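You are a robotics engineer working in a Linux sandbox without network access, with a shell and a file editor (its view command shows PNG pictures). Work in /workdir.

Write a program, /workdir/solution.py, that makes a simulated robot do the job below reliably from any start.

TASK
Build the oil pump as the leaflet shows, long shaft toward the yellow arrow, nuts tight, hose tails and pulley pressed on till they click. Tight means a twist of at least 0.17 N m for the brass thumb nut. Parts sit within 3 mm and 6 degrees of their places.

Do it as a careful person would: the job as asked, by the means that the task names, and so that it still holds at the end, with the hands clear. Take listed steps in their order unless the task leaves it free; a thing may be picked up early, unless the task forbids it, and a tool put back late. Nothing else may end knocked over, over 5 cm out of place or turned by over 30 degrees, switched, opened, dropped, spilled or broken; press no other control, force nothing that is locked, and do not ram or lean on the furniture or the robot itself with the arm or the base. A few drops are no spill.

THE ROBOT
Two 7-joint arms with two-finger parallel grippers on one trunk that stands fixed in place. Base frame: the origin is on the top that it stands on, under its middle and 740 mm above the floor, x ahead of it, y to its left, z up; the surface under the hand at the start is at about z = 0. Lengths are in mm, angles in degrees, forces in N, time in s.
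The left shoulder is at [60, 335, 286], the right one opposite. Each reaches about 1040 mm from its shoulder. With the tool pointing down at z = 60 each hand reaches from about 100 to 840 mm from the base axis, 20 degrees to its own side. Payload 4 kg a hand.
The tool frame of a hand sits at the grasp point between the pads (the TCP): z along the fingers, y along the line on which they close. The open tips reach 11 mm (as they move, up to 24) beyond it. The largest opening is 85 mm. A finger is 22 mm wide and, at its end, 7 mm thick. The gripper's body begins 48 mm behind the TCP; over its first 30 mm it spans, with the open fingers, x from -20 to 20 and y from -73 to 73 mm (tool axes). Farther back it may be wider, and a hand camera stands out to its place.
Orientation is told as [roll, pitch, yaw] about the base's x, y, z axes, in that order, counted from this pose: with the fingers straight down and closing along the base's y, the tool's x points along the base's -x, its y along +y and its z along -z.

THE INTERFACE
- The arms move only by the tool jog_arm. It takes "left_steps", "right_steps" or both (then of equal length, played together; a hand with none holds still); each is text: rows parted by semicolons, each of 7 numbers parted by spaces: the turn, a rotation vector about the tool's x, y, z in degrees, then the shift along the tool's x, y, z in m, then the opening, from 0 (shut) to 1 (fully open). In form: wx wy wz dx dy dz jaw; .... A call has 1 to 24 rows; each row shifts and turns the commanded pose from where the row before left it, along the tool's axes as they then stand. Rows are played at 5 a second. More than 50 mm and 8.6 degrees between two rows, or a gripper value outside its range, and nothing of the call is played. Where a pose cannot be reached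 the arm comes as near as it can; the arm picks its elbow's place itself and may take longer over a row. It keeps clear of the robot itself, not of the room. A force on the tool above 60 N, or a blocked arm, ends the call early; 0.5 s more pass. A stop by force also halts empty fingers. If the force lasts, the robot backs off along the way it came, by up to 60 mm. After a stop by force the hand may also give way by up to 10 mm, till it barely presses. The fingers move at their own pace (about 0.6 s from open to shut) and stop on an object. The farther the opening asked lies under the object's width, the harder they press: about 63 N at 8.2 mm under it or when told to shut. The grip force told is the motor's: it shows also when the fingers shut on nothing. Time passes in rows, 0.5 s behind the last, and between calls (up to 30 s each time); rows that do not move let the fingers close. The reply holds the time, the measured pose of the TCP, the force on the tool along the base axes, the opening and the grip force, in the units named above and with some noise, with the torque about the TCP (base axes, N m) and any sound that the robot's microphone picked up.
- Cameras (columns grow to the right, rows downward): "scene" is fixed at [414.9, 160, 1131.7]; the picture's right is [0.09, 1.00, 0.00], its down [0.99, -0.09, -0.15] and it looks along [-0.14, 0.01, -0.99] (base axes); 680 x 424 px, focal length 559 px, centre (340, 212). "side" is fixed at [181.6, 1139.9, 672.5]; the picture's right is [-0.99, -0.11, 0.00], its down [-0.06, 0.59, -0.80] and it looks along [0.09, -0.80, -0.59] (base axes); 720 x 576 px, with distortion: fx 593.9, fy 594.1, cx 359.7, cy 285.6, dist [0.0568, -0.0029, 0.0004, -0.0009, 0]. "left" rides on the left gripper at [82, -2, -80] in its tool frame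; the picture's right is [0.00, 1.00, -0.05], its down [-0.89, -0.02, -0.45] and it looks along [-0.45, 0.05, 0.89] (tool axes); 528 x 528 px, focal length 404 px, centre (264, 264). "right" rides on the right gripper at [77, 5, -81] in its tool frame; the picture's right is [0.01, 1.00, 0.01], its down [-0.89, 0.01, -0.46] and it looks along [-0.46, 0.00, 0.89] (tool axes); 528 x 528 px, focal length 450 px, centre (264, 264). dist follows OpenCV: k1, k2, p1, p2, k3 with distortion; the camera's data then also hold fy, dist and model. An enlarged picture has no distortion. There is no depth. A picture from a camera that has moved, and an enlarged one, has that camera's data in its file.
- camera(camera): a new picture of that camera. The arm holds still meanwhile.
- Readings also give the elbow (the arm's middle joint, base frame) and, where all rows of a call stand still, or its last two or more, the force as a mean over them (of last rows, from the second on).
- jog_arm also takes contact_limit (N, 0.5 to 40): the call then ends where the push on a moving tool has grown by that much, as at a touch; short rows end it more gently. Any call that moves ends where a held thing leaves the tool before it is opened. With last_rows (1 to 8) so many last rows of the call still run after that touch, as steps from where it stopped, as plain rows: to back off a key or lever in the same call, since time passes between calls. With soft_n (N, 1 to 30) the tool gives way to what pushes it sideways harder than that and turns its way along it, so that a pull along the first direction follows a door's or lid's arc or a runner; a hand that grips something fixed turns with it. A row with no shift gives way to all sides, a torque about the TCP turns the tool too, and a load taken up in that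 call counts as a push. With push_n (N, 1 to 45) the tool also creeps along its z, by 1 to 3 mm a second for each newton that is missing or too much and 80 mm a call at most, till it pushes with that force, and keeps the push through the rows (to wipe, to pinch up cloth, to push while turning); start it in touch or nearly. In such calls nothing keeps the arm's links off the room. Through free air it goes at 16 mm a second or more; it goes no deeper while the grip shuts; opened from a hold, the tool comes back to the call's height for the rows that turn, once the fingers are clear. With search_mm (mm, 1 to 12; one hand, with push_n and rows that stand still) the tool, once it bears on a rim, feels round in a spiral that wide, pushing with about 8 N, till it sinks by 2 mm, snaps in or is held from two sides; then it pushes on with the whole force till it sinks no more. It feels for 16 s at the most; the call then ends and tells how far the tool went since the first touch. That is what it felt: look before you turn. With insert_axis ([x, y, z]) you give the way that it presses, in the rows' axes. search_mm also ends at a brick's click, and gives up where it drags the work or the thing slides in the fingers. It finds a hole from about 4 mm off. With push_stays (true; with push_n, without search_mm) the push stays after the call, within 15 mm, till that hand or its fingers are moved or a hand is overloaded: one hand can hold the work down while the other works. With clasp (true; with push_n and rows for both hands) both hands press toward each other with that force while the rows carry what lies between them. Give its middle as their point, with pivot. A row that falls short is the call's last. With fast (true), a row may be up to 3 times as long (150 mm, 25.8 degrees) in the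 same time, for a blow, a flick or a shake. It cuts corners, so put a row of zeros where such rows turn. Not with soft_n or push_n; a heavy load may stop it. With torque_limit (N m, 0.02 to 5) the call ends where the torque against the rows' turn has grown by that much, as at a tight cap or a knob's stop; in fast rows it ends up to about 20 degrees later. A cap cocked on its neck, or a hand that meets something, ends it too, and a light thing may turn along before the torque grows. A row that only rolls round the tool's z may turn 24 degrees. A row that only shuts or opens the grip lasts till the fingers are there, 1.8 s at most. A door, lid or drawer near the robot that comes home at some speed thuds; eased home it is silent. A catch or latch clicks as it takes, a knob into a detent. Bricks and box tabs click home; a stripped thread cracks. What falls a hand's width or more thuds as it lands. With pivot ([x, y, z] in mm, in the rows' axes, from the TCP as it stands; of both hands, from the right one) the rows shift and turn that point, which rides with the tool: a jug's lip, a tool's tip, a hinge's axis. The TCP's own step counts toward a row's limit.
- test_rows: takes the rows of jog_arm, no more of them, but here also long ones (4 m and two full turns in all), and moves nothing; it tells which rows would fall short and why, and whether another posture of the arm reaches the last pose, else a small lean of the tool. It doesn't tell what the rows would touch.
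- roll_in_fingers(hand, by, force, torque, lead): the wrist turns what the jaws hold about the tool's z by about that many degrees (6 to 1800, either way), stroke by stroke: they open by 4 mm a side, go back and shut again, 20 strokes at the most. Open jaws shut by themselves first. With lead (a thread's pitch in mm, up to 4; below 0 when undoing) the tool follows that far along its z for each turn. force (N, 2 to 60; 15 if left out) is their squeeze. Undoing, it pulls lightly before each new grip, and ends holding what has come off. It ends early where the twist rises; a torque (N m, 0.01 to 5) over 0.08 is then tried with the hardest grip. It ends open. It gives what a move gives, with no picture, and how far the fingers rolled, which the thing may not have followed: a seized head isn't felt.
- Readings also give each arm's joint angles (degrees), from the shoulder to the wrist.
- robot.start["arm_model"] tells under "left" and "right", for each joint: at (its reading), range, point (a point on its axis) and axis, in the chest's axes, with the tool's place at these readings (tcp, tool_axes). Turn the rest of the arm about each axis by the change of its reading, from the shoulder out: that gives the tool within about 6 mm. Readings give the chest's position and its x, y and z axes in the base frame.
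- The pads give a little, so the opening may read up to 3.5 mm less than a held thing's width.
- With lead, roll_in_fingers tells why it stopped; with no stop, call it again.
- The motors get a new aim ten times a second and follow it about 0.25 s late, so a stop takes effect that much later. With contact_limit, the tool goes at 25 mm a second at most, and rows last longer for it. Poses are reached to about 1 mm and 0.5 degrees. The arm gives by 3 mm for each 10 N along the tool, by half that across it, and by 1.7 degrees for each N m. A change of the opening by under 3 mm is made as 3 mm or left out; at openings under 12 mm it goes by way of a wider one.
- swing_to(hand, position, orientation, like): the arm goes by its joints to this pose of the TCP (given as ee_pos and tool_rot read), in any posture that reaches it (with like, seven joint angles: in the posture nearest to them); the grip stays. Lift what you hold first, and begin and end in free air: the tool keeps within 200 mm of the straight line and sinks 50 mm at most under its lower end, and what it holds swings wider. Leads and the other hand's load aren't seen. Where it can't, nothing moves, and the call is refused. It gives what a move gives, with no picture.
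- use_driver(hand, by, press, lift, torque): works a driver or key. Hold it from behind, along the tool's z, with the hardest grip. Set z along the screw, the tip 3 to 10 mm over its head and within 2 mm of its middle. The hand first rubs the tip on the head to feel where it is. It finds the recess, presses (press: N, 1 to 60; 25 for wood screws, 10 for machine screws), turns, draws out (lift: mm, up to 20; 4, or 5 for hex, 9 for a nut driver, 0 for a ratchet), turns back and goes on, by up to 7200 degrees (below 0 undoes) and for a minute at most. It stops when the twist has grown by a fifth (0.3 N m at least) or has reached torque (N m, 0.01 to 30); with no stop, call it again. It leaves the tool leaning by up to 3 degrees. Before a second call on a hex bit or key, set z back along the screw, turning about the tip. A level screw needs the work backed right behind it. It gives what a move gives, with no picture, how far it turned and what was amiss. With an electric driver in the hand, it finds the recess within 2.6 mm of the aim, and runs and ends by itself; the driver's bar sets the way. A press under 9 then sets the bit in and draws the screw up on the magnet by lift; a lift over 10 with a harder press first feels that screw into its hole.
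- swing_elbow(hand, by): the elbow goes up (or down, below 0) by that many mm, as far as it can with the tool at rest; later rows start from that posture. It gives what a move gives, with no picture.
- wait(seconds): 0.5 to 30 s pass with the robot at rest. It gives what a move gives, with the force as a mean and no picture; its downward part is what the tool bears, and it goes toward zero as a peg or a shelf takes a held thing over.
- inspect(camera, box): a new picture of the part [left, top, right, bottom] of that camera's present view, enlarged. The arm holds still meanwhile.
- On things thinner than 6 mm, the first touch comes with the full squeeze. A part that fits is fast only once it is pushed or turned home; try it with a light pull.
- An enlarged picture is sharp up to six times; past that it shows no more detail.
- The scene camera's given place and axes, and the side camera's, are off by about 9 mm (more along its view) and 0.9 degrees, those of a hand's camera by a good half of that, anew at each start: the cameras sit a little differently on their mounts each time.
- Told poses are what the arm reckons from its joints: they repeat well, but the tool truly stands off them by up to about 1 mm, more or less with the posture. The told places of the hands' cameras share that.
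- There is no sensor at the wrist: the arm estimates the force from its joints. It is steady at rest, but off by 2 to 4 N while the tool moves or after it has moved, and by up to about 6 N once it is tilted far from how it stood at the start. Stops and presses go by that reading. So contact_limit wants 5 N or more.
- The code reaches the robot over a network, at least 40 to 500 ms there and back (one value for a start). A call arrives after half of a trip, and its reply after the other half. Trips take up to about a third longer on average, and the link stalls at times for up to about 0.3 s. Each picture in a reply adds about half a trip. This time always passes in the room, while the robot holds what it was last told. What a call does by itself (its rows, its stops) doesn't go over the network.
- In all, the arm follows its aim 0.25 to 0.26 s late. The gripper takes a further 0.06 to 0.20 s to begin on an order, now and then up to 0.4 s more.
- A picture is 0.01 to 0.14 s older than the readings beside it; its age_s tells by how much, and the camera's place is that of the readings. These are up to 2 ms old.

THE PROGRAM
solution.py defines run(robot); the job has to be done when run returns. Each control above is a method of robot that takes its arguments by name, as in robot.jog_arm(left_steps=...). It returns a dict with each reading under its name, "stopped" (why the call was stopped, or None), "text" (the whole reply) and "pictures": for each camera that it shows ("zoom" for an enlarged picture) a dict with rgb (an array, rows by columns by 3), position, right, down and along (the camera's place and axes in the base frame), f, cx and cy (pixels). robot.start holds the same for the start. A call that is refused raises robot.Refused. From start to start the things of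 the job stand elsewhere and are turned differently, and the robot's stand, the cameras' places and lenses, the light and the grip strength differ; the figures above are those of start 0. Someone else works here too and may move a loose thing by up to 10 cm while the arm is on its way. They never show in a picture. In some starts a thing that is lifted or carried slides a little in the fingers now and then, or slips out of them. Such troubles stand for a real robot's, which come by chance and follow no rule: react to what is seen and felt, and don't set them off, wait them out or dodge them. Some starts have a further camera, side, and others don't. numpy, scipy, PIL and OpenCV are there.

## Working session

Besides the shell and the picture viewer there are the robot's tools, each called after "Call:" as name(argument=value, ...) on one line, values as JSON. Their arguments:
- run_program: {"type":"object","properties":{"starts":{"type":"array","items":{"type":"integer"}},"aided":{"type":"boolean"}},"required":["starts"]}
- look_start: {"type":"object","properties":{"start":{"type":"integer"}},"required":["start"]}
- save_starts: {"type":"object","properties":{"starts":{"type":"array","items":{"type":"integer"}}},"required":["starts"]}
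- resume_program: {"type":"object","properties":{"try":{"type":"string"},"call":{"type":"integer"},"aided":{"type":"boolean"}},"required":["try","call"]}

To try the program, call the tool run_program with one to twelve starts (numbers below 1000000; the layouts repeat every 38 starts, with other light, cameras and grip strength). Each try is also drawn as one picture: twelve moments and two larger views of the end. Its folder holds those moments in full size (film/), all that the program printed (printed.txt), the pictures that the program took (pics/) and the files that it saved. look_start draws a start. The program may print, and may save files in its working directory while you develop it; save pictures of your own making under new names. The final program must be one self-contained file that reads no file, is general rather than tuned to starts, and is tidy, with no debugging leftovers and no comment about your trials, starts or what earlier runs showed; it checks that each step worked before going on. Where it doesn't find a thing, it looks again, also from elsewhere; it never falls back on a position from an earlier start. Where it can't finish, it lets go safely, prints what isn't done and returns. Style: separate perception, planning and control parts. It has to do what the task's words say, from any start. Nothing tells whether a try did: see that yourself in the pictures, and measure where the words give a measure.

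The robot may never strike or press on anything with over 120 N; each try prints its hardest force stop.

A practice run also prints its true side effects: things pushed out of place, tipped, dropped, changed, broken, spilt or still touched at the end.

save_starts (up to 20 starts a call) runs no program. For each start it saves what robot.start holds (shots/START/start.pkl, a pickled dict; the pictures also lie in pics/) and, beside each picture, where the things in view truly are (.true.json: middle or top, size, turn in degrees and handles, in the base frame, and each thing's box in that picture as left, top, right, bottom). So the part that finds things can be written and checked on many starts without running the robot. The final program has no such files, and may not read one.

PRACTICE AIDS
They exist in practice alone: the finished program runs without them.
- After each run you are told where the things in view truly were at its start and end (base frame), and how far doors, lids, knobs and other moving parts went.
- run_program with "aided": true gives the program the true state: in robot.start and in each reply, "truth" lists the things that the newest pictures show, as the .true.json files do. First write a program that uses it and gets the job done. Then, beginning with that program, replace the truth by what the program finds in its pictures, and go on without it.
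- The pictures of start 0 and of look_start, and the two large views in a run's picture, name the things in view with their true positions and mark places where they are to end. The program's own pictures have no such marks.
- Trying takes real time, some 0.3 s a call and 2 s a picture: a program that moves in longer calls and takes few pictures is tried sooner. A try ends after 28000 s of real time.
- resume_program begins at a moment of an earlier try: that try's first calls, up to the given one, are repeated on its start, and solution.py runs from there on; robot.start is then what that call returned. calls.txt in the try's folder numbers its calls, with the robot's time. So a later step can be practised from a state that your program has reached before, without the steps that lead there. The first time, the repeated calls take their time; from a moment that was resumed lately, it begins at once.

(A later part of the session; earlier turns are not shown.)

```bash
cd /workdir && cat src/20_view.py src/22_bench.py src/25_fit.py src/28_measure.py
```

```text
# ======================================================================================
# Perception
# ======================================================================================

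class View:
    """A picture with its camera.  `told` is the reported camera pose, `pose` the corrected one."""

    def __init__(self, picture, correction=None):
        self.rgb = np.ascontiguousarray(picture["rgb"], np.uint8)
        self.f = float(picture["f"])
        self.centre = np.array([picture["cx"], picture["cy"]], float) - 0.5
        self.radial = float(picture["dist"][0]) if picture.get("dist") is not None else 0.0
        u, _, vt = np.linalg.svd(np.column_stack([picture[k] for k in ("right", "down", "along")]))
        self.told = pose(picture["position"], u @ vt)
        self.pose = self.told if correction is None else self.told @ correction
        self.usable = np.ones(self.rgb.shape[:2], bool)
        self._smooth = {}

    @property
    def eye(self):
        return self.pose[:3, 3]

    def seen_from(self, camera):
        """The same picture with another camera pose."""
        other = copy.copy(self)
        other.pose = camera
        return other

    def project(self, points):
        local = (np.asarray(points, float) - self.eye) @ self.pose[:3, :3]
        flat = local[..., :2] / np.maximum(local[..., 2:], 1.0)
        if self.radial:
            flat = flat * (1 + self.radial * np.minimum((flat ** 2).sum(-1, keepdims=True), 1.0))
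        return self.centre + self.f * flat

    def rays(self, pixels):
        flat = (np.asarray(pixels, float) - self.centre) / self.f
        return np.concatenate([flat, np.ones_like(flat[..., :1])], -1) @ self.pose[:3, :3].T

    def pixels(self, step=1):
        rows, columns = self.usable.shape
        return np.stack(np.meshgrid(np.arange(0, columns, step), np.arange(0, rows, step)), -1)

    def at_height(self, pixels, z):
        """The points at height z that these pixels show."""
        rays = self.rays(pixels)
        return self.eye + rays * (z - self.eye[2]) / np.minimum(rays[..., 2:], -1e-3)

    def pixels_per_mm(self, point):
        return self.f / max((np.asarray(point) - self.eye) @ self.pose[:3, 2], 1.0)

    def shows(self, pixels, margin=1):
        """Which pixels lie inside the picture and are not covered by the robot."""
        rows, columns = self.usable.shape
        u, v = pixels[..., 0], pixels[..., 1]
        inside = (u >= margin) & (v >= margin) & (u <= columns - 1 - margin) & (v <= rows - 1 - margin)
        return inside & self.usable[np.clip(v + 0.5, 0, rows - 1).astype(int),
                                    np.clip(u + 0.5, 0, columns - 1).astype(int)]

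    def cover(self, bodies, margin=0.0):
        """The mask of the pixels that these bodies, grown by a margin in mm, cover."""
        mask = np.zeros(self.usable.shape, np.uint8)
        for body in bodies:
            pixels = np.clip(self.project(body.skin), -2e4, 2e4)
            stroke = round(2 * margin * min(self.pixels_per_mm(body.middle), 40))
            for corners in np.split(np.rint(pixels).astype(np.int32), body.shape.rims[1:]):
                hull = cv2.convexHull(corners)
                cv2.fillConvexPoly(mask, hull, 1)
                if stroke:
                    cv2.polylines(mask, [hull], True, 1, stroke)
        return mask.astype(bool)

    def hide_spheres(self, centres, radii):
        mask = np.ones(self.usable.shape, np.uint8)
        for centre, radius in zip(centres, radii):
            if (centre - self.eye) @ self.pose[:3, 2] > 2 * radius:
                pixel = np.rint(self.project(centre)).astype(int).tolist()
                cv2.circle(mask, pixel, int(radius * self.pixels_per_mm(centre)), 0, -1)
        self.usable = self.usable & mask.astype(bool)

    def smooth(self, sigma):
        """The blurred picture on a square-root scale, which evens out edges in light and shade."""
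        if sigma not in self._smooth:
            self._smooth[sigma] = cv2.GaussianBlur(16 * np.sqrt(self.rgb.astype(np.float32) + 8), (0, 0), sigma)
        return self._smooth[sigma]


def sample(image, pixels):
    """Interpolated values of an image at an array of pixels, shaped (rows, columns, 2)."""
    return cv2.remap(image, pixels.astype(np.float32), None, cv2.INTER_LINEAR, borderMode=cv2.BORDER_REPLICATE)


def stitched(wide, tiles):
    """A wide view at twice its size, sharpened with enlarged views from the same place."""
    view = copy.copy(wide)
    view.rgb = cv2.resize(wide.rgb, None, fx=2, fy=2, interpolation=cv2.INTER_CUBIC)
    view.f, view.centre = 2 * wide.f, 2 * wide.centre + 0.5
    view.usable, view._smooth = np.ones(view.rgb.shape[:2], bool), {}
    far = view.eye + 1e4 * view.rays(view.pixels())
    total, weights = 0.01 * view.rgb.astype(np.float32), 0.01
    for tile in tiles:
        pixels = tile.project(far)
        weight = np.clip(np.minimum(pixels, np.array(tile.usable.shape[::-1]) - 1 - pixels).min(-1) / 12, 0, 1)
        patch = sample(tile.rgb, pixels)
        exposure = view.rgb[weight > 0].mean(0) / patch[weight > 0].mean(0)
        total, weights = total + patch * exposure * weight[..., None], weights + weight[..., None]
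    view.rgb = np.clip(np.rint(total / weights), 0, 255).astype(np.uint8)
    return view


class Grid:
    """Square cells over the part of the base plane that the arms can reach."""

    def __init__(self, cell):
        self.cell = cell
        self.corner = np.array([-250.0, -1100.0])
        x, y = np.arange(-250, 1200, cell), np.arange(-1100, 1100, cell)
        self.xy = np.stack(np.meshgrid(x, y, indexing="ij"), -1).astype(float)
        self.shape = self.xy.shape[:2]

    def points(self, z):
        return np.concatenate([self.xy, np.full(self.shape + (1,), float(z))], -1)

    def index(self, points):
        cells = np.rint((np.asarray(points)[..., :2] - self.corner) / self.cell).astype(int)
        return np.clip(cells[..., 0], 0, self.shape[0] - 1), np.clip(cells[..., 1], 0, self.shape[1] - 1)


def is_green(rgb):
    r, g, b = np.moveaxis(np.asarray(rgb, np.float32), -1, 0)
    return (g > 1.18 * r + 4) & (g > 0.92 * b)


def is_yellow(rgb):
    r, g, b = np.moveaxis(np.asarray(rgb, np.float32), -1, 0)
    return (r > 100) & (r > 0.9 * g) & (g > 0.62 * r) & (b < 0.56 * g)


def spot_pump(views):
    """Rough (score, x, y, heading) of the green base on its black plate with the yellow arrow."""
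    grid = Grid(5.0)
    evidence = np.zeros(grid.shape + (3,), np.float32)
    for view in views:
        value = view.rgb.max(-1)
        dark = (value < 0.45 * np.median(value)) & (np.ptp(view.rgb, axis=-1) < 22)
        layers = ((is_green(view.rgb), 25), (dark, 2), (is_yellow(view.rgb), 2))
        for k, (mask, z) in enumerate(layers):
            pixels = view.project(grid.points(z))
            seen = sample(mask.astype(np.float32), pixels) * view.shows(pixels)
            evidence[..., k] = np.maximum(evidence[..., k], seen)
    span = np.arange(-26, 27) * grid.cell
    dx, dy = np.meshgrid(span, span, indexing="ij")
    best = (0.0, 0.0, 0.0, 0.0)
    for yaw in range(0, 360, 10):
        c, s, _ = level(yaw)
        u, v = dx * c + dy * s, dy * c - dx * s
        block = (abs(u) < 58) & (abs(v) < 43)
        plate = (abs(u) < 100) & (abs(v) < 55) & (abs(u) > 62)
        arrow = np.hypot(u - 85, v) < 18
        score = np.ones(grid.shape, np.float32)
        for k, kernel in enumerate((block, plate & ~arrow, arrow)):
            score *= cv2.filter2D(evidence[..., k], -1, (kernel / kernel.sum()).astype(np.float32))
        cell = np.unravel_index(score.argmax(), score.shape)
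        best = max(best, (float(score[cell]), *grid.xy[cell], float(yaw)))
    return best


def disc(radius):
    return cv2.getStructuringElement(cv2.MORPH_ELLIPSE, (2 * max(1, round(radius)) + 1,) * 2)


def morph(mask, operation, radius):
    return cv2.morphologyEx(mask.astype(np.uint8), operation, disc(radius)).astype(bool)


def tint(logs):
    """Red and blue against green, from the logarithms of a colour."""
    return logs[..., ::2] - logs[..., 1:2]


def bare_bench(view, likely):
    """The mask of the smooth, evenly coloured bench top; `likely` are points that mostly lie on it."""
    logs = np.log(cv2.GaussianBlur(view.rgb.astype(np.float32), (0, 0), 1.3) + 10)
    slope = np.sqrt(sum(cv2.Sobel(logs, cv2.CV_32F, *order, scale=1 / 8) ** 2 for order in ((1, 0), (0, 1))).sum(-1))
    pixels = view.project(likely)
    u, v = np.rint(pixels[view.shows(pixels)]).astype(int).T
    if len(u) < 60:
        return np.zeros_like(view.usable)
    usual = np.median(logs[v, u], axis=0)
    off_colour = np.linalg.norm(tint(logs) - np.median(tint(logs[v, u]), axis=0), axis=-1)
    even = (slope < np.clip(3.5 * np.percentile(slope[v, u], 40), 0.025, 0.045)) & (off_colour < 0.24)
    labels, count = ndimage.label(morph(even & view.usable, cv2.MORPH_OPEN, 2))
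    numbers = np.arange(count + 1)
    area = np.bincount(labels.ravel()) / view.pixels_per_mm(likely[view.shows(pixels)].mean(0)) ** 2
    brightness = ndimage.mean(logs[..., 1], labels, numbers) - usual[1]
    alike = (ndimage.mean(off_colour, labels, numbers) < 0.09) & (abs(brightness) < 0.7) & (area > 2500)
    keep = alike | (np.bincount(labels[v, u], minlength=count + 1) > 0.25 * len(u))
    keep[0] = False
    return keep[labels]


class Relief:
    """How high whatever stands on the bench can be at most: every line of sight to bare bench is free."""
    CELL = 10.0
    TOP = 500.0           # this high means a wall, or unknown
    TALLEST = 300.0       # of things that stand on the bench

    def __init__(self, centre):
        self.grid = Grid(self.CELL)
        self.height = np.full(self.grid.shape, self.TOP)
        self.near_pump = abs(np.linalg.norm(self.grid.xy - centre[:2], axis=-1) - 180) < 60
        self.bench = self.near_pump
        self._room = None

    @property
    def bare(self):
        return self.height == 0

    def likely_bench(self, z):
        return self.grid.points(z)[self.bare if self.bare.sum() > 500 else self.near_pump]

    def carve(self, view, free, z, doubt):
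        """Lowers the relief to the lines of sight through the free pixels, less a rim of `doubt` mm."""
        density = view.f / np.linalg.norm(view.at_height(view.centre, z) - view.eye)
        free = morph(morph(free, cv2.MORPH_CLOSE, 15 * density), cv2.MORPH_ERODE, doubt * density)
        for height in np.arange(0, min(self.TOP, view.eye[2] - z - 20), self.CELL):
            cells = np.nonzero(self.height > height)
            pixels = view.project(np.column_stack([self.grid.xy[cells], np.full(len(cells[0]), z + height)]))
            seen = view.shows(pixels)
            u, v = np.rint(pixels[seen]).astype(int).T
            seen[seen] = free[v, u]
            self.height[cells[0][seen], cells[1][seen]] = height
        if self.bare.any():
            hull = cv2.convexHull(np.argwhere(self.bare)[:, ::-1].astype(np.int32))
            self.bench = cv2.fillConvexPoly(np.zeros(self.grid.shape, np.uint8), hull, 1).astype(bool)
            self.height[self.bench] = np.minimum(self.height[self.bench], self.TALLEST)
        self._room = None

    def lower(self, centres, radii, heights):
        for centre, radius, height in zip(centres, radii, heights):
            under = np.linalg.norm(self.grid.xy - centre[:2], axis=-1) < radius
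            self.height[under] = np.minimum(self.height[under], max(height, 0))
        self._room = None

    def room(self, points):
        """The distance from each point to the relief; negative inside it."""
        if self._room is None:
            solid = self.height[..., None] > np.arange(0, self.TOP, self.CELL) + self.CELL / 2
            outside, inside = (ndimage.distance_transform_edt(mask) for mask in (~solid, solid))
            self._room = (outside - np.minimum(inside, 6)) * self.CELL
        layers = np.clip(np.rint(points[..., 2] / self.CELL), 0, self._room.shape[2] - 1).astype(int)
        return self._room[(*self.grid.index(points), layers)]


def visible_edges(body, view, others=()):
    """The body's edge samples, in its own frame, that this view should show."""
    rows = body.shape.outline(body.local(view.eye))
    points = body.world(rows[:, :3])
    across = np.linalg.norm(np.cross(rows[:, 3:] @ body.pose[:3, :3].T, unit(points - view.eye)), axis=1)
    seen = view.shows(view.project(points), 2) & (across > 0.3)
    sight = unit(body.middle - view.eye)
    for other in others:
        offset = other.middle - view.eye
        if seen.any() and np.linalg.norm(np.cross(offset, sight)) < other.reach + body.reach:
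            seen[seen] = ~other.hides(points[seen], view.eye)
    return rows[seen]


def edge_pixels(body, view, rows):
    """Pixels and unit normals of edge samples."""
    pixels = view.project(body.world(rows[:, :3]))
    along = unit(view.project(body.world(rows[:, :3] + 0.2 * rows[:, 3:])) - pixels)
    return pixels, along[:, ::-1] * (1, -1)


def edges_across(view, pixels, normals, reach):
    """Offsets and strengths of the four clearest picture edges on each normal, within `reach` pixels."""
    step = 1.0 if reach < 16 else 2.0
    count = int(reach / step) + 2
    offsets = np.arange(-count, count + 1) * step
    lines = pixels[:, None] + offsets[:, None] * normals[:, None]
    sideways = 1.5 * step * normals[:, None, ::-1] * (1, -1)
    image = view.smooth(0.8 * step)
    left, middle, right = (sample(image, lines + k * sideways) for k in (-1, 0, 1))
    profile = (left + middle + right) / 3
    slope = np.linalg.norm(profile[:, 2:] - profile[:, :-2], axis=-1) / 2
    before, here, after = slope[:, :-2], slope[:, 1:-1], slope[:, 2:]
    askew = np.linalg.norm(right - left, axis=-1)[:, 2:-2] / 3
    strength = np.where((here >= before) & (here > after), np.maximum(here - 1.2 * askew, 0), 0)
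    place = offsets[2:-2] + step * 0.5 * (after - before) / np.maximum(2 * here - before - after, 1e-6)
    order = np.argsort(-strength, axis=1)[:, :4]
    strength = np.take_along_axis(strength, order, 1)
    return np.where(strength > 0, np.take_along_axis(place, order, 1), 1e3), strength


def clarity(strength):
    """How much an edge of this strength counts, from 0 to 1."""
    return strength ** 2 / (strength ** 2 + 3.5 ** 2)


def edge_support(body, view, others=(), tolerance=0.3):
    """The share of the body's expected edges that the picture has, and how many were expected."""
    rows = visible_edges(body, view, others)
    if len(rows) < 6:
        return 0.0, len(rows)
    slack = max(1.0, tolerance * view.pixels_per_mm(body.middle))
    offsets, strength = edges_across(view, *edge_pixels(body, view, rows), 2 * slack)
    return float((clarity(strength) * np.exp(-0.5 * (offsets / slack) ** 4)).max(1).mean()), len(rows)


def fit_edges(arrange, spread, reaches, others=(), begin=None):
    """Finds the parameters at which model edges lie on picture edges.

    `arrange(parameters)` gives (body, view) pairs, `spread` is each parameter's expected
    size, and `reaches` are the search distances in mm of the successive rounds.
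    """
    spread = np.asarray(spread, float)
    values = np.zeros(len(spread)) if begin is None else np.array(begin, float)
    for reach in reaches:
        matches = []
        for body, view in arrange(values):
            rows = visible_edges(body, view, others)
            if len(rows) < 6:
                matches.append(None)
                continue
            pixels, normals = edge_pixels(body, view, rows)
            density = view.pixels_per_mm(body.middle)
            span = max(2.0, reach * density)
            offsets, strength = edges_across(view, pixels, normals, span)
            merit = clarity(strength) * np.sqrt(strength / (strength[:, :1] + 1e-6))
            matches.append((rows[:, :3], pixels, normals / span, offsets / span, merit))
        found = [m for m in matches if m]
        if not found:
            break

        def travel(trial):
            return np.concatenate([((view.project(body.world(m[0])) - m[1]) * m[2]).sum(1)
                                   for (body, view), m in zip(arrange(trial), matches) if m])

        jacobian = np.column_stack([travel(values + step) / 0.01 for step in np.diag(0.01 * spread)])
        offsets, merit = (np.vstack([m[k] for m in found]) for k in (3, 4))
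        change = np.zeros(len(spread))
        for width in (0.7, 0.55, 0.45, 0.35, 0.3, 0.25):
            weights = merit / (1 + ((offsets - (jacobian @ change)[:, None]) / width) ** 2) ** 2
            pick = weights.argmax(1)[:, None]
            weight = np.take_along_axis(weights, pick, 1)[:, 0] / (2 * width) ** 2
            target = np.take_along_axis(offsets, pick, 1)[:, 0]
            change = np.linalg.solve(jacobian.T * weight @ jacobian + np.eye(len(spread)),
                                     jacobian.T @ (weight * target) - values / spread)
        values = values + change * spread
    return values


class EdgeField:
    """Edge strength by direction in a window of a view, for sliding outlines over it."""
    DIRECTIONS = 8

    def __init__(self, view, point, radius, density):
        self.view = view
        native = view.pixels_per_mm(point)
        self.zoom = min(1.5, density / native)
        self.density = native * self.zoom
        half = int(radius * self.density) + 4
        self.origin = view.project(point) - half / self.zoom
        window = np.stack(np.meshgrid(*[np.arange(2 * half + 1)] * 2), -1) / self.zoom + self.origin
        image = sample(view.smooth(max(0.6, round(0.6 / self.zoom, 1))), window)
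        gx, gy = (cv2.Sobel(image, cv2.CV_32F, *order, scale=1 / 8) for order in ((1, 0), (0, 1)))
        xx, yy, xy = (gx * gx).sum(-1), (gy * gy).sum(-1), (gx * gy).sum(-1)
        strength = np.sqrt(np.hypot(xx - yy, 2 * xy))
        crisp = clarity(1.3 * np.maximum(strength - 0.8 * cv2.GaussianBlur(strength, (0, 0), 2.0), 0))
        crisp *= view.shows(window)
        doubled = np.arctan2(2 * xy, xx - yy)
        layers = []
        for k in range(self.DIRECTIONS):
            aligned = crisp * np.maximum(np.cos(doubled - 2 * np.pi * k / self.DIRECTIONS), 0) ** 2
            layers.append(cv2.GaussianBlur(aligned.astype(np.float32), (0, 0), 0.6))
        self.layers = np.array(layers)

    def slide(self, body, distance, others=(), most=140):
        """The body moved, at its height, to where its outline suits the picture best."""
        rows = visible_edges(body, self.view, others)
        if len(rows) < 10:
            return Body(body.kind, body.pose, body.scale, 0.0, body.shape)
        pixels, normals = edge_pixels(body, self.view, rows[::1 + len(rows) // most])
        cells = np.rint((pixels - self.origin) * self.zoom).astype(int)
        bins = np.rint(np.arctan2(normals[:, 1], normals[:, 0]) / np.pi * self.DIRECTIONS).astype(int)
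        span, size = int(distance * self.density) + 1, self.layers.shape[1]
        total = np.zeros((2 * span + 1, 2 * span + 1), np.float32)
        for (u, v), k in zip(cells.tolist(), (bins % self.DIRECTIONS).tolist()):
            if span <= u < size - span and span <= v < size - span:
                total += self.layers[k, v - span:v + span + 1, u - span:u + span + 1]
        shift = (np.array(cv2.minMaxLoc(total)[3]) - span) / self.zoom
        anchor = body.world(rows[:, :3].mean(0))
        moved = self.view.at_height(self.view.project(anchor) + shift, anchor[2])
        return Body(body.kind, shifted(body.pose, moved - anchor), body.scale, total.max() / len(cells), body.shape)


def refit(body, views, spread, reaches, others=(), about=None):
    """The body at the pose that suits the views; `spread` is its freedom in the frame `about`."""
    about = pose(body.middle) if about is None else about
    relative = inverse(about) @ body.pose

    def arrange(change):
        moved = body.at(about @ nudge(change) @ relative)
        return [(moved, view) for view in views]

    found = arrange(fit_edges(arrange, spread, reaches, others))[0][0]
    shares, counts = np.array([edge_support(found, view, others) for view in views]).T
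    found.score = float(shares @ counts / max(counts.sum(), 12))
    return found


def best(bodies):
    return max(bodies, key=lambda body: body.score)


def locate_base(view, rough, scales):
    """The pump's base in one view, from a pose that may be off by 30 mm and 12 degrees."""
    edges = EdgeField(view, rough.middle, 170, 0.6)
    guess = best(edges.slide(Body("base", rough.pose @ pose(rotation=turn(Z * yaw)), scale, shape=rough.shape), 30)
                 for yaw in range(-12, 13, 2) for scale in scales)
    return refit(guess, [view], (3, 3, 10, 1, 1, 2), (3, 2, 1.2, 0.8))


def locate_pads(view, pads):
    """The pads where they seem to be if the camera sat as told."""
    edges = EdgeField(view, pads.middle, 50, 2.5)
    sight = unit(pads.middle - view.eye)
    guesses = [edges.slide(pads.at(shifted(pads.pose, sight * depth)), 14) for depth in range(-20, 21, 4)]
    return refit(best(guesses), [view], (4, 4, 4, 0.5, 0.5, 0.5), (1.5, 1, 0.6, 0.3))


def calibrate(views, rough, pads_view, pads):
    """The base, and how the hand's camera really sits, from views round the base and one of the pads."""
    sightings = [locate_base(view, rough, (0.9, 0.925, 0.95, 0.975, 1.0, 1.03)) for view in views]
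    sightings.append(locate_pads(pads_view, pads))
    spread = np.r_[30, 30, 15, 10, 0.04, 5, 5, 5, 0.5, 0.5, 0.5, np.full(3 * len(views), 0.15)]

    def arrange(values):
        base = Body("base", rough.pose @ pose(values[:3], turn(Z * values[3])), rough.scale + values[4])
        correction = nudge(values[5:11])
        pairs = [(base, view.seen_from(shifted(view.told @ correction, wobble)))
                 for view, wobble in zip(views, values[11:].reshape(-1, 3))]
        return pairs + [(pads, pads_view.seen_from(pads_view.told @ correction))]

    def misses(values):
        pixels = [view.project(body.world(seen.shape.edges[::20, :3]))
                  - raw.project(seen.world(seen.shape.edges[::20, :3]))
                  for (body, view), raw, seen in zip(arrange(values), views + [pads_view], sightings) if seen.score > 0.4]
        return np.concatenate([miss.ravel() for miss in pixels] + [values / spread])

    begin = least_squares(misses, 0 * spread, x_scale=spread, loss="soft_l1", max_nfev=60).x
    values = fit_edges(arrange, spread, (1, 0.7, 0.4, 0.3), begin=begin)
    base = arrange(values)[0][0]
    base.score = min(edge_support(*pair)[0] for pair in arrange(values))
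    return base, nudge(values[5:11])


def resting(body, height):
    """The body raised or lowered until it touches a level support."""
    return body.at(shifted(body.pose, Z * (height - body.skin[:, 2].min())))


def measure_loose(body, view, others, doubt):
    """A loose part measured anew; it may be `doubt` mm from where it was thought to be."""
    if doubt > 1.5:
        body = EdgeField(view, body.middle, body.reach + doubt + 4, 60 / (body.reach + 15)).slide(body, doubt, others)
    if abs(body.axis[2]) > 0.999:
        return refit(body, [view], (2, 2, 0.1, 0.02, 0.02, 4), (2, 1.2, 0.7, 0.4), others)
    about = pose(body.middle, turn_onto(Z, body.axis) @ turn(Z * heading(body.axis)))
    return refit(body, [view], (0.3, 2, 2, 4, 1, 5), (2, 1.2, 0.7, 0.4), others, about)


def measure_held(body, view, others, tool):
    """A part in the fingers measured anew: it can slide and turn between the pads."""
    return refit(body, [view], (2, 1, 2, 0.3, 3, 3), (2.5, 1.5, 0.8, 0.4, 0.25), others, tool @ pose(15 * Z))


def measure_pump(pump, view, others):
    return refit(pump, [view], (1, 1, 0.1, 0.01, 0.01, 0.03), (1.5, 0.9, 0.5, 0.3), others, pump.pose)
```

```bash
cd /workdir && cat src/40_kin.py src/45_path.py src/50_plan.py
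```

```text
# ======================================================================================
# Planning
# ======================================================================================

COLUMN, UPPER_ARM = 9, 17      # an arm's spheres up to these cover its column, and its upper arm and elbow


class Kinematics:
    """One arm's chain: roll and pitch joints by turns, straight up when all read zero."""

    def __init__(self, start, hand):
        model = start["arm_model"][hand]
        chest = pose(start["chest position"], np.array(start["chest axes"], float).T)
        points = apply(chest, model["point"])
        axes = unit(np.array(model["axis"], float) @ chest[:3, :3].T)
        undo = np.eye(4)
        self.points, self.axes = np.zeros((7, 3)), np.zeros((7, 3))
        for k, reading in enumerate(model["at"]):
            self.points[k], self.axes[k] = apply(undo, points[k]), undo[:3, :3] @ axes[k]
            undo = undo @ self._about(points[k], axes[k], -reading)
        self.tool = undo @ chest @ pose(model["tcp"], np.array(model["tool_axes"], float).T)
        self.limits = np.array(model["range"], float)
        self.signs = np.sign([axis[1 if k % 2 else 2] for k, axis in enumerate(self.axes)])
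        self.shoulder = np.array([*self.points[0, :2], self.points[1, 2]])
        self.upper, self.fore = np.diff(self.points[[1, 3, 5], 2])
        self.hand = self.tool[2, 3] - self.points[5, 2]
        self.sideways = self.points[5, 1] - self.points[0, 1]

    @staticmethod
    def _about(point, axis, angle):
        rotation = turn(axis * angle)
        return pose(point - rotation @ point, rotation)

    def forward(self, joints):
        """The tool's pose, and a point on each joint's axis, and the axes."""
        frame, points, axes = np.eye(4), [], []
        for point, axis, angle in zip(self.points, self.axes, joints):
            points.append(apply(frame, point))
            axes.append(frame[:3, :3] @ axis)
            frame = frame @ self._about(point, axis, angle)
        return frame @ self.tool, np.array(points), np.array(axes)

    def posture(self, tool):
        """Joint angles with the elbow up for a tool pose; the stretched arm's if it is too far."""
        wrist = tool[:3, 3] - self.hand * tool[:3, 2] - self.shoulder
        out = np.sqrt(max(wrist[0] ** 2 + wrist[1] ** 2 - self.sideways ** 2, 1.0))
        swing = heading(wrist) - np.degrees(np.arctan2(self.sideways, out))
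        cosine = (out ** 2 + wrist[2] ** 2 - self.upper ** 2 - self.fore ** 2) / (2 * self.upper * self.fore)
        bend = np.arccos(np.clip(cosine, -1, 1))
        lean = np.arctan2(out, wrist[2]) - np.arctan2(self.fore * np.sin(bend), self.upper + self.fore * np.cos(bend))
        forearm = turn(Z * swing) @ turn(Y * np.degrees(lean + bend))
        rest = forearm.T @ tool[:3, :3] @ self.tool[:3, :3].T
        roll, pitch = heading(rest[:, 2]), np.degrees(np.arccos(np.clip(rest[2, 2], -1, 1)))
        spin = heading([-rest[2, 0], rest[2, 1]])
        if abs(roll) > 125:
            roll, pitch, spin = roll + 180, -pitch, spin + 180
        return wrap(self.signs * np.array([swing, np.degrees(lean), 0, np.degrees(bend), roll, pitch, spin]))

    def margin(self, joints):
        """Degrees to spare at the tightest joint; the rolls need room for the elbow's drift."""
        below = joints - self.limits[:, 0] - (10, 5, 10, 16, 20, 6, 22)
        above = self.limits[:, 1] - joints - (10, 5, 10, 4, 20, 6, 22)
        return min(below.min(), above.min())

    def follow(self, joints, tools):
        """The postures that the least joint motion gives along a path of tool poses."""
        postures = []
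        for goal in tools:
            for _ in range(2):
                tool, points, axes = self.forward(joints)
                jacobian = np.vstack([np.cross(axes, tool[:3, 3] - points).T / 1000, axes.T])
                error = np.r_[(goal[:3, 3] - tool[:3, 3]) / 1000,
                              np.radians(turn_vector(goal[:3, :3] @ tool[:3, :3].T))]
                step = jacobian.T @ np.linalg.solve(jacobian @ jacobian.T + 1e-5 * np.eye(6), error)
                joints = joints + np.degrees(step)
            postures.append(joints)
        return postures

    def keeps_elbow_up(self, joints, tools):
        postures = np.array(self.follow(joints, tools))
        inside = (postures > self.limits[:, 0] + 3) & (postures < self.limits[:, 1] - 3)
        return inside.all() and abs(postures[:, 2]).max() < 40 and abs(postures[-1, 2]) < 25

    def spheres(self, joints):
        """Centres and radii of spheres that cover the arm from its foot to the fingertips."""
        tool, points, _ = self.forward(joints)
        corners = [self.shoulder * (1, 1, 0), self.shoulder, points[3], points[5], apply(tool, (0, 0, -150))]
        links = [np.linspace(a, b, n, endpoint=False) for a, b, n in zip(corners, corners[1:], (6, 8, 6, 3))]
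        hand = apply(tool, [(20, 0, -150), (70, 0, -100), (0, 0, -90), (0, 0, -45), (0, 0, 0)])
        return np.vstack(links + [hand]), np.r_[np.full(23, 52.0), 65, 32, 72, 72, 50]


ROW_MM, ROW_DEGREES = 46.0, 8.4


def straight(a, b, step=ROW_MM):
    """Poses from a (left out) to b, one for each row."""
    distance, angle = gap(a, b)
    count = max(1, int(np.ceil(max(distance / step, angle / ROW_DEGREES))))
    return [blend(a, b, k / count) for k in range(1, count + 1)]


def paced(poses):
    """Resamples a dense path into rows, with a short last one to settle on."""
    cost = np.cumsum([0] + [max(d / ROW_MM, a / ROW_DEGREES) + 1e-6
                            for d, a in map(gap, poses, poses[1:])])
    ease = min(0.3, cost[-1] / 2)
    marks = np.r_[np.linspace(0, cost[-1] - ease, int(np.ceil(cost[-1] - ease)) + 1)[1:], cost[-1]]
    places = np.interp(marks, cost, np.arange(len(poses)))
    steps = np.minimum(places.astype(int), len(poses) - 2)
    return [blend(poses[k], poses[k + 1], place - k) for k, place in zip(steps, places)]


def raised(tool, height):
    return shifted(tool, Z * max(0.0, height - tool[2, 3]))


def transit(kinematics, joints, start, goal, height, tuck=0.0):
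    """A path that rises to `height`, swings round the shoulder with the elbow up, and sinks onto the goal.

    Halfway it is drawn toward the shoulder by the share `tuck` of its reach beyond the folded arm's.
    """
    first, last = raised(start, height), raised(goal, height)
    begin, end = kinematics.posture(first), kinematics.posture(last)
    if begin[5] * joints[5] < 0:
        begin = begin * (1, 1, 1, 1, 1, -1, 1) + (0, 0, 0, 0, 180, 0, 180)
    begin = joints + wrap(begin - joints)
    offsets = [inverse(kinematics.forward(q)[0]) @ p for q, p in ((begin, first), (end, last))]
    middle = []
    for share in np.linspace(0, 1, 3 + int(np.abs(end - begin).max() / 8)):
        tool = kinematics.forward(begin + share * (end - begin))[0] @ blend(*offsets, share)
        line = first[2, 3] + share * (last[2, 3] - first[2, 3])
        outward = (tool[:3, 3] - kinematics.shoulder) * (1, 1, 0)
        inward = tuck * np.sin(np.pi * share) * max(0.0, np.linalg.norm(outward) - 290)
        middle.append(shifted(raised(tool, line), -inward * unit(outward)))
    return paced([start] + middle + [goal])


def swing_stages(kinematics, joints, path, height):
    """Poses along a path, so close that swings from one to the next stay near it."""
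    tools = [raised(tool, height) for tool in path]
    points = np.array([tool[:3, 3] for tool in tools])
    for count in range(1, 6):
        stages = [tools[max(0, len(tools) * k // count - 1)] for k in range(1, count + 1)]
        pairs = list(itertools.pairwise([joints] + [kinematics.posture(stage) for stage in stages]))
        halfway = [kinematics.forward((a + b) / 2)[0][:3, 3] for a, b in pairs]
        strays = [np.linalg.norm(points - point, axis=1).min() for point in halfway]
        if max(abs(a[0] - b[0]) for a, b in pairs) < 90 and max(strays[count > 1:]) < 40:
            break
    return stages


class Scene:
    """What is known of the bench: the pump as built so far, the loose parts and the rest."""

    def __init__(self, pump, fixed):
        self.pump = pump
        self.fixed = fixed
        self.relief = Relief(pump.middle)
        self.loose = []
        self.fitted = {}      # (kind, place): pose in the pump's nominal frame

    @property
    def bench(self):
        return self.pump.world((0, 0, -BASE_HEIGHT))[2]

    def bodies(self, but=None):
        return [body for body in [self.pump] + self.fixed + self.loose if body is not but]

    def seat(self, kind, place, height=None, yaw=0.0):
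        """A part at its place in the pump, seated or with its underside at another nominal height."""
        height = PARTS[kind].home if height is None else height
        rotation = self.pump.pose[:3, :3] @ turn(Z * yaw)
        return Body(kind, pose(self.pump.world((*place, height)), rotation), self.pump.scale)

    def build_in(self, kind, place, body):
        yaw = heading(body.pose[:, 0]) - heading(self.pump.pose[:, 0])
        self.fitted[kind, place] = pose((*place, PARTS[kind].home), turn(Z * yaw))
        shape = base_shape()
        for (name, _), frame in self.fitted.items():
            shape.include(SHAPES[name], frame)
        self.pump = Body("base", self.pump.pose, self.pump.scale, shape=shape)

    def clearance(self, tool, opening, but=None, enough=12.0):
        """The room round the hand at this pose, up to `enough`."""
        hand = gripper(tool, opening)
        points = hand.world(hand.shape.surface)
        spare = np.where(hand.shape.surface[:, 2] < -40, 0, enough + 2)
        room = min(enough, (points[:, 2] - self.bench + spare).min())
        for body in self.bodies(but):
            if room > 0 and hand.distance(body.middle[None])[0] < body.reach + room:
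                room = min(room, hand.clearance(body))
        return room

    def crowding(self, kinematics, joints):
        """By how many mm an arm in this posture comes too near the leaflet, the walls and the like."""
        centres, radii = kinematics.spheres(joints)
        lack = radii + 15 - self.relief.room(centres - Z * self.bench)
        return max(0.0, lack[UPPER_ARM:].max(), lack[COLUMN:UPPER_ARM].max() / 4)


def arm_gap(spheres, other_spheres):
    (centres, radii), (other_centres, other_radii) = spheres, other_spheres
    return (np.linalg.norm(centres[:, None] - other_centres, axis=-1) - radii[:, None] - other_radii).min()


def plan_route(scene, arm, goal, lowest):
    """The height and the tuck of the lowest path to a goal that keeps clear of what is tall."""
    chosen = (np.inf, lowest, 0.0)
    for rise, tuck in itertools.product(range(0, 301, 75), (0.0, 0.5, 0.9)):
        cost = rise / 15 + 8 * tuck
        if cost < chosen[0] and (rise == 0 or lowest + rise < 480):
            path = transit(arm.kinematics, arm.joints, arm.pose, goal, lowest + rise, tuck)
            lacks = [scene.crowding(arm.kinematics, arm.kinematics.posture(tool)) for tool in path]
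            chosen = min(chosen, (cost + np.square(lacks).sum() / 60, lowest + rise, tuck))
    return chosen[1:]


def swept_spheres(kinematics, tools):
    spheres = [kinematics.spheres(kinematics.posture(tool)) for tool in tools]
    return np.vstack([centres for centres, _ in spheres]), np.concatenate([radii for _, radii in spheres])


def plan_parking(scene, arm, busy):
    """A pose for an idle arm that is clear of the room, of the pump and of the spheres `busy`."""
    kinematics, options = arm.kinematics, []
    for azimuth, radius, spin in itertools.product(range(-120, 121, 15), (290, 380), (-80, 0, 80)):
        place = kinematics.shoulder * (1, 1, 0) + level(azimuth) * radius + Z * 370
        tool = pose(place, turn(Z * (azimuth + 180 + spin)) @ TOOL_DOWN)
        joints = kinematics.posture(tool)
        centres, radii = kinematics.spheres(joints)
        room = arm_gap((centres[COLUMN:], radii[COLUMN:]), busy)
        away = np.linalg.norm((place - scene.pump.middle)[:2])
        options.append((3 * scene.crowding(kinematics, joints) + 6 * max(0.0, 60 - room) - 0.15 * min(room, 250)
                        - 0.05 * min(away, 600) + abs(joints - arm.joints).max() / 15, tool))
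    return min(options, key=lambda option: option[0])[1]


def plan_vantage(scene, arm, target, distance, points, weights):
    """(merit, tool pose) of the arm's best place for seeing weighted points round a target."""
    leans = [turn(level(angle) * tilt) for tilt in (20, 38) for angle in range(0, 360, 45)]
    chosen = (-np.inf, None)
    for lean, yaw in itertools.product([np.eye(3)] + leans, range(0, 360, 30)):
        rotation = lean @ turn(Z * yaw) @ TOOL_DOWN
        lens = arm.lens.seen_from(pose(target - distance * rotation[:, 2], rotation @ turn(X * -6)))
        tool = lens.pose @ inverse(arm.mount)
        joints = arm.kinematics.posture(tool)
        if arm.kinematics.margin(joints) < 3 or tool[2, 3] < scene.bench + 150:
            continue
        steep = unit(lens.eye - points)[:, 2] ** 2
        merit = (100 * (weights * steep) @ lens.shows(lens.project(points), 35) / weights.sum()
                 - arm.reluctance(tool) - angle_between(tool[:3, 2], -Z) / 20)
        if merit > chosen[0]:
            merit -= 2 * scene.crowding(arm.kinematics, joints)
        if merit > chosen[0] and scene.clearance(tool, WIDEST, enough=40.0) > 39:
            chosen = (merit, tool)
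    return chosen


def calibration_poses(scene, kinematics):
    """Tool poses that show the pump's base from three sides."""
    centre = scene.pump.pose[:3, 3]
    azimuth, poses = heading(centre - kinematics.shoulder), []
    for spin, distance in ((-105, 140), (0, 190), (105, 140)):
        rotations = [turn(level(azimuth + 90) * lean) @ turn(Z * (azimuth + 180 + spin)) @ TOOL_DOWN
                     for lean in range(-40, 41, 5)]
        poses.append(min((pose(centre - distance * rotation[:, 2], rotation) for rotation in rotations),
                         key=lambda tool: reach_cost(kinematics, tool)))
    return poses


@dataclass
class Grasp:
    hand: str
    tool: np.ndarray          # the tool's pose when it grips
    width: float
    opening: float = WIDEST
    cost: float = 0.0
    goal: Body = None         # the part where this grasp can put it


def pad_reach(direction, tip):
    """How far a pad reaches from the TCP along a direction in the tool's frame."""
    return (PAD_HALF - PAD_CORNER) * abs(direction[0]) + (tip - PAD_CORNER) * direction[2] + PAD_CORNER


def pinch_pose(body, pinch, rotation, support):
    """The tool pose with this rotation that gets most of the pads on the pinch, and how many mm that is."""
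    tip, point = fingertip(pinch.width * body.scale), body.world(pinch.point)
    x, depth = np.meshgrid(np.arange(-9, 9.1, 0.5), np.arange(2, 12, 0.25))
    spots = np.stack([x, 0 * x, tip - depth], -1)
    purchase = np.minimum(PAD_HALF - abs(x), depth) + 0.02 * (depth - abs(x))
    limits = [(-Z, point[2] - support - 1.2)]
    if body.axis @ rotation[:, 2] < 0.1:
        limits.append((-body.axis, (pinch.point[2] - pinch.floor) * body.scale))
    for direction, room in limits:
        direction = direction @ rotation
        purchase[pad_reach(direction, tip) - spots @ direction > room] = 0
    spot = np.unravel_index(purchase.argmax(), purchase.shape)
    return pose(point - rotation @ spots[spot], rotation), purchase[spot]


def pinch_poses(body):
    """(tool pose, width, cost) of the ways to take a loose part."""
    support = body.skin[:, 2].min()
    for pinch in PARTS[body.kind].pinches:
        if pinch.across:
            closings = [side * body.pose[:3, :3] @ pinch.across for side in (1, -1)]
        elif abs(body.axis[2]) > 0.98:
            closings = unit(np.cross(body.axis, level(np.arange(0, 360, 15))))
        else:
            closings = [side * unit(np.cross(body.axis, Z)) for side in (1, -1)]
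        for closing in closings:
            across = unit(np.cross(closing, -Z))
            upright = np.column_stack([across, closing, np.cross(across, closing)])
            lean = np.degrees(np.arctan2(-body.axis @ across, -body.axis @ upright[:, 2]))
            for tilt in np.arange(-60, 61, 15) + wrap(lean, 15):
                if abs(tilt) < pinch.most_tilt + 1:
                    tool, purchase = pinch_pose(body, pinch, upright @ turn(Y * tilt), support)
                    if purchase > 2.4:
                        yield tool, pinch.width * body.scale, 3 * max(0.0, 6 - purchase)


def reach_cost(kinematics, tool):
    """How awkward a tool pose, and the way down to it, is for an arm."""
    margin = min(kinematics.margin(kinematics.posture(shifted(tool, offset)))
                 for offset in (0 * Z, 90 * Z, -50 * tool[:3, 2]))
    tilt = angle_between(tool[:3, 2], -Z)
    return np.inf if margin < 0 else 0.5 * max(0.0, 25 - margin) + tilt / 3 + tilt ** 2 / 150


def room_cost(room):
    return np.inf if room < 0.5 else 40 / room


def turned_goals(goal, held, tool):
    """The goal in each of its equivalent turns."""
    if PARTS[goal.kind].period >= 180:
        yaws = np.arange(0, 360, PARTS[goal.kind].period)
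    else:
        yaws = np.arange(0, 360, 15) - heading((goal.pose @ inverse(held.pose) @ tool)[:, 1])
    return [goal.at(pose(goal.pose[:3, 3], turn(Z * yaw) @ goal.pose[:3, :3])) for yaw in yaws]


def plan_grasp(scene, arms, body, goals, in_line=False):
    """The best grasp with which one hand can take the body and put it at one of the goals, or None."""
    known = {}

    def goal_cost(arm, tool, width):
        key = (arm.hand, *np.rint(tool[:3, 3] / 2), *np.rint(tool[:3, :3].ravel() * 20))
        if key not in known:
            known[key] = reach_cost(arm.kinematics, tool) + abs(arm.kinematics.posture(tool)[6]) / 40
            if np.isfinite(known[key]):
                known[key] += room_cost(scene.clearance(shifted(tool, 4 * Z), width + 8, body, 4.0))
        return known[key]

    options = [Grasp(arm.hand, tool, width, cost=cost + reach_cost(arm.kinematics, tool) + arm.reluctance(tool))
               for tool, width, cost in pinch_poses(body) for arm in arms.values()
               if not in_line or angle_between(tool[:3, 2], -body.axis) < 2]
    chosen = Grasp("", pose(), 0, cost=np.inf)
    for grasp in sorted(options, key=lambda option: option.cost):
        if grasp.cost + room_cost(12) + room_cost(4) >= chosen.cost:
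            break
        rooms = []
        for slack, dearer in ((7, 0), (4, 3), (2, 12)):
            opening = min(WIDEST, grasp.width + 2 * slack)
            swept = grasp.tool @ pose(Z * (fingertip(grasp.width) - fingertip(opening)))
            rooms.append((room_cost(scene.clearance(swept, opening, body)) + dearer, opening))
            if rooms[0][0] < room_cost(6):
                break
        extra, grasp.opening = min(rooms)
        if grasp.cost + extra >= chosen.cost:
            continue
        hold = inverse(body.pose) @ grasp.tool
        ends = [turned for goal in goals for turned in turned_goals(goal, body, grasp.tool)]
        costs = [goal_cost(arms[grasp.hand], end.pose @ hold, grasp.width) for end in ends]
        grasp.cost, grasp.goal = grasp.cost + extra + min(costs), ends[int(np.argmin(costs))]
        chosen = min(chosen, grasp, key=lambda option: option.cost)
    return chosen if np.isfinite(chosen.cost) else None
```

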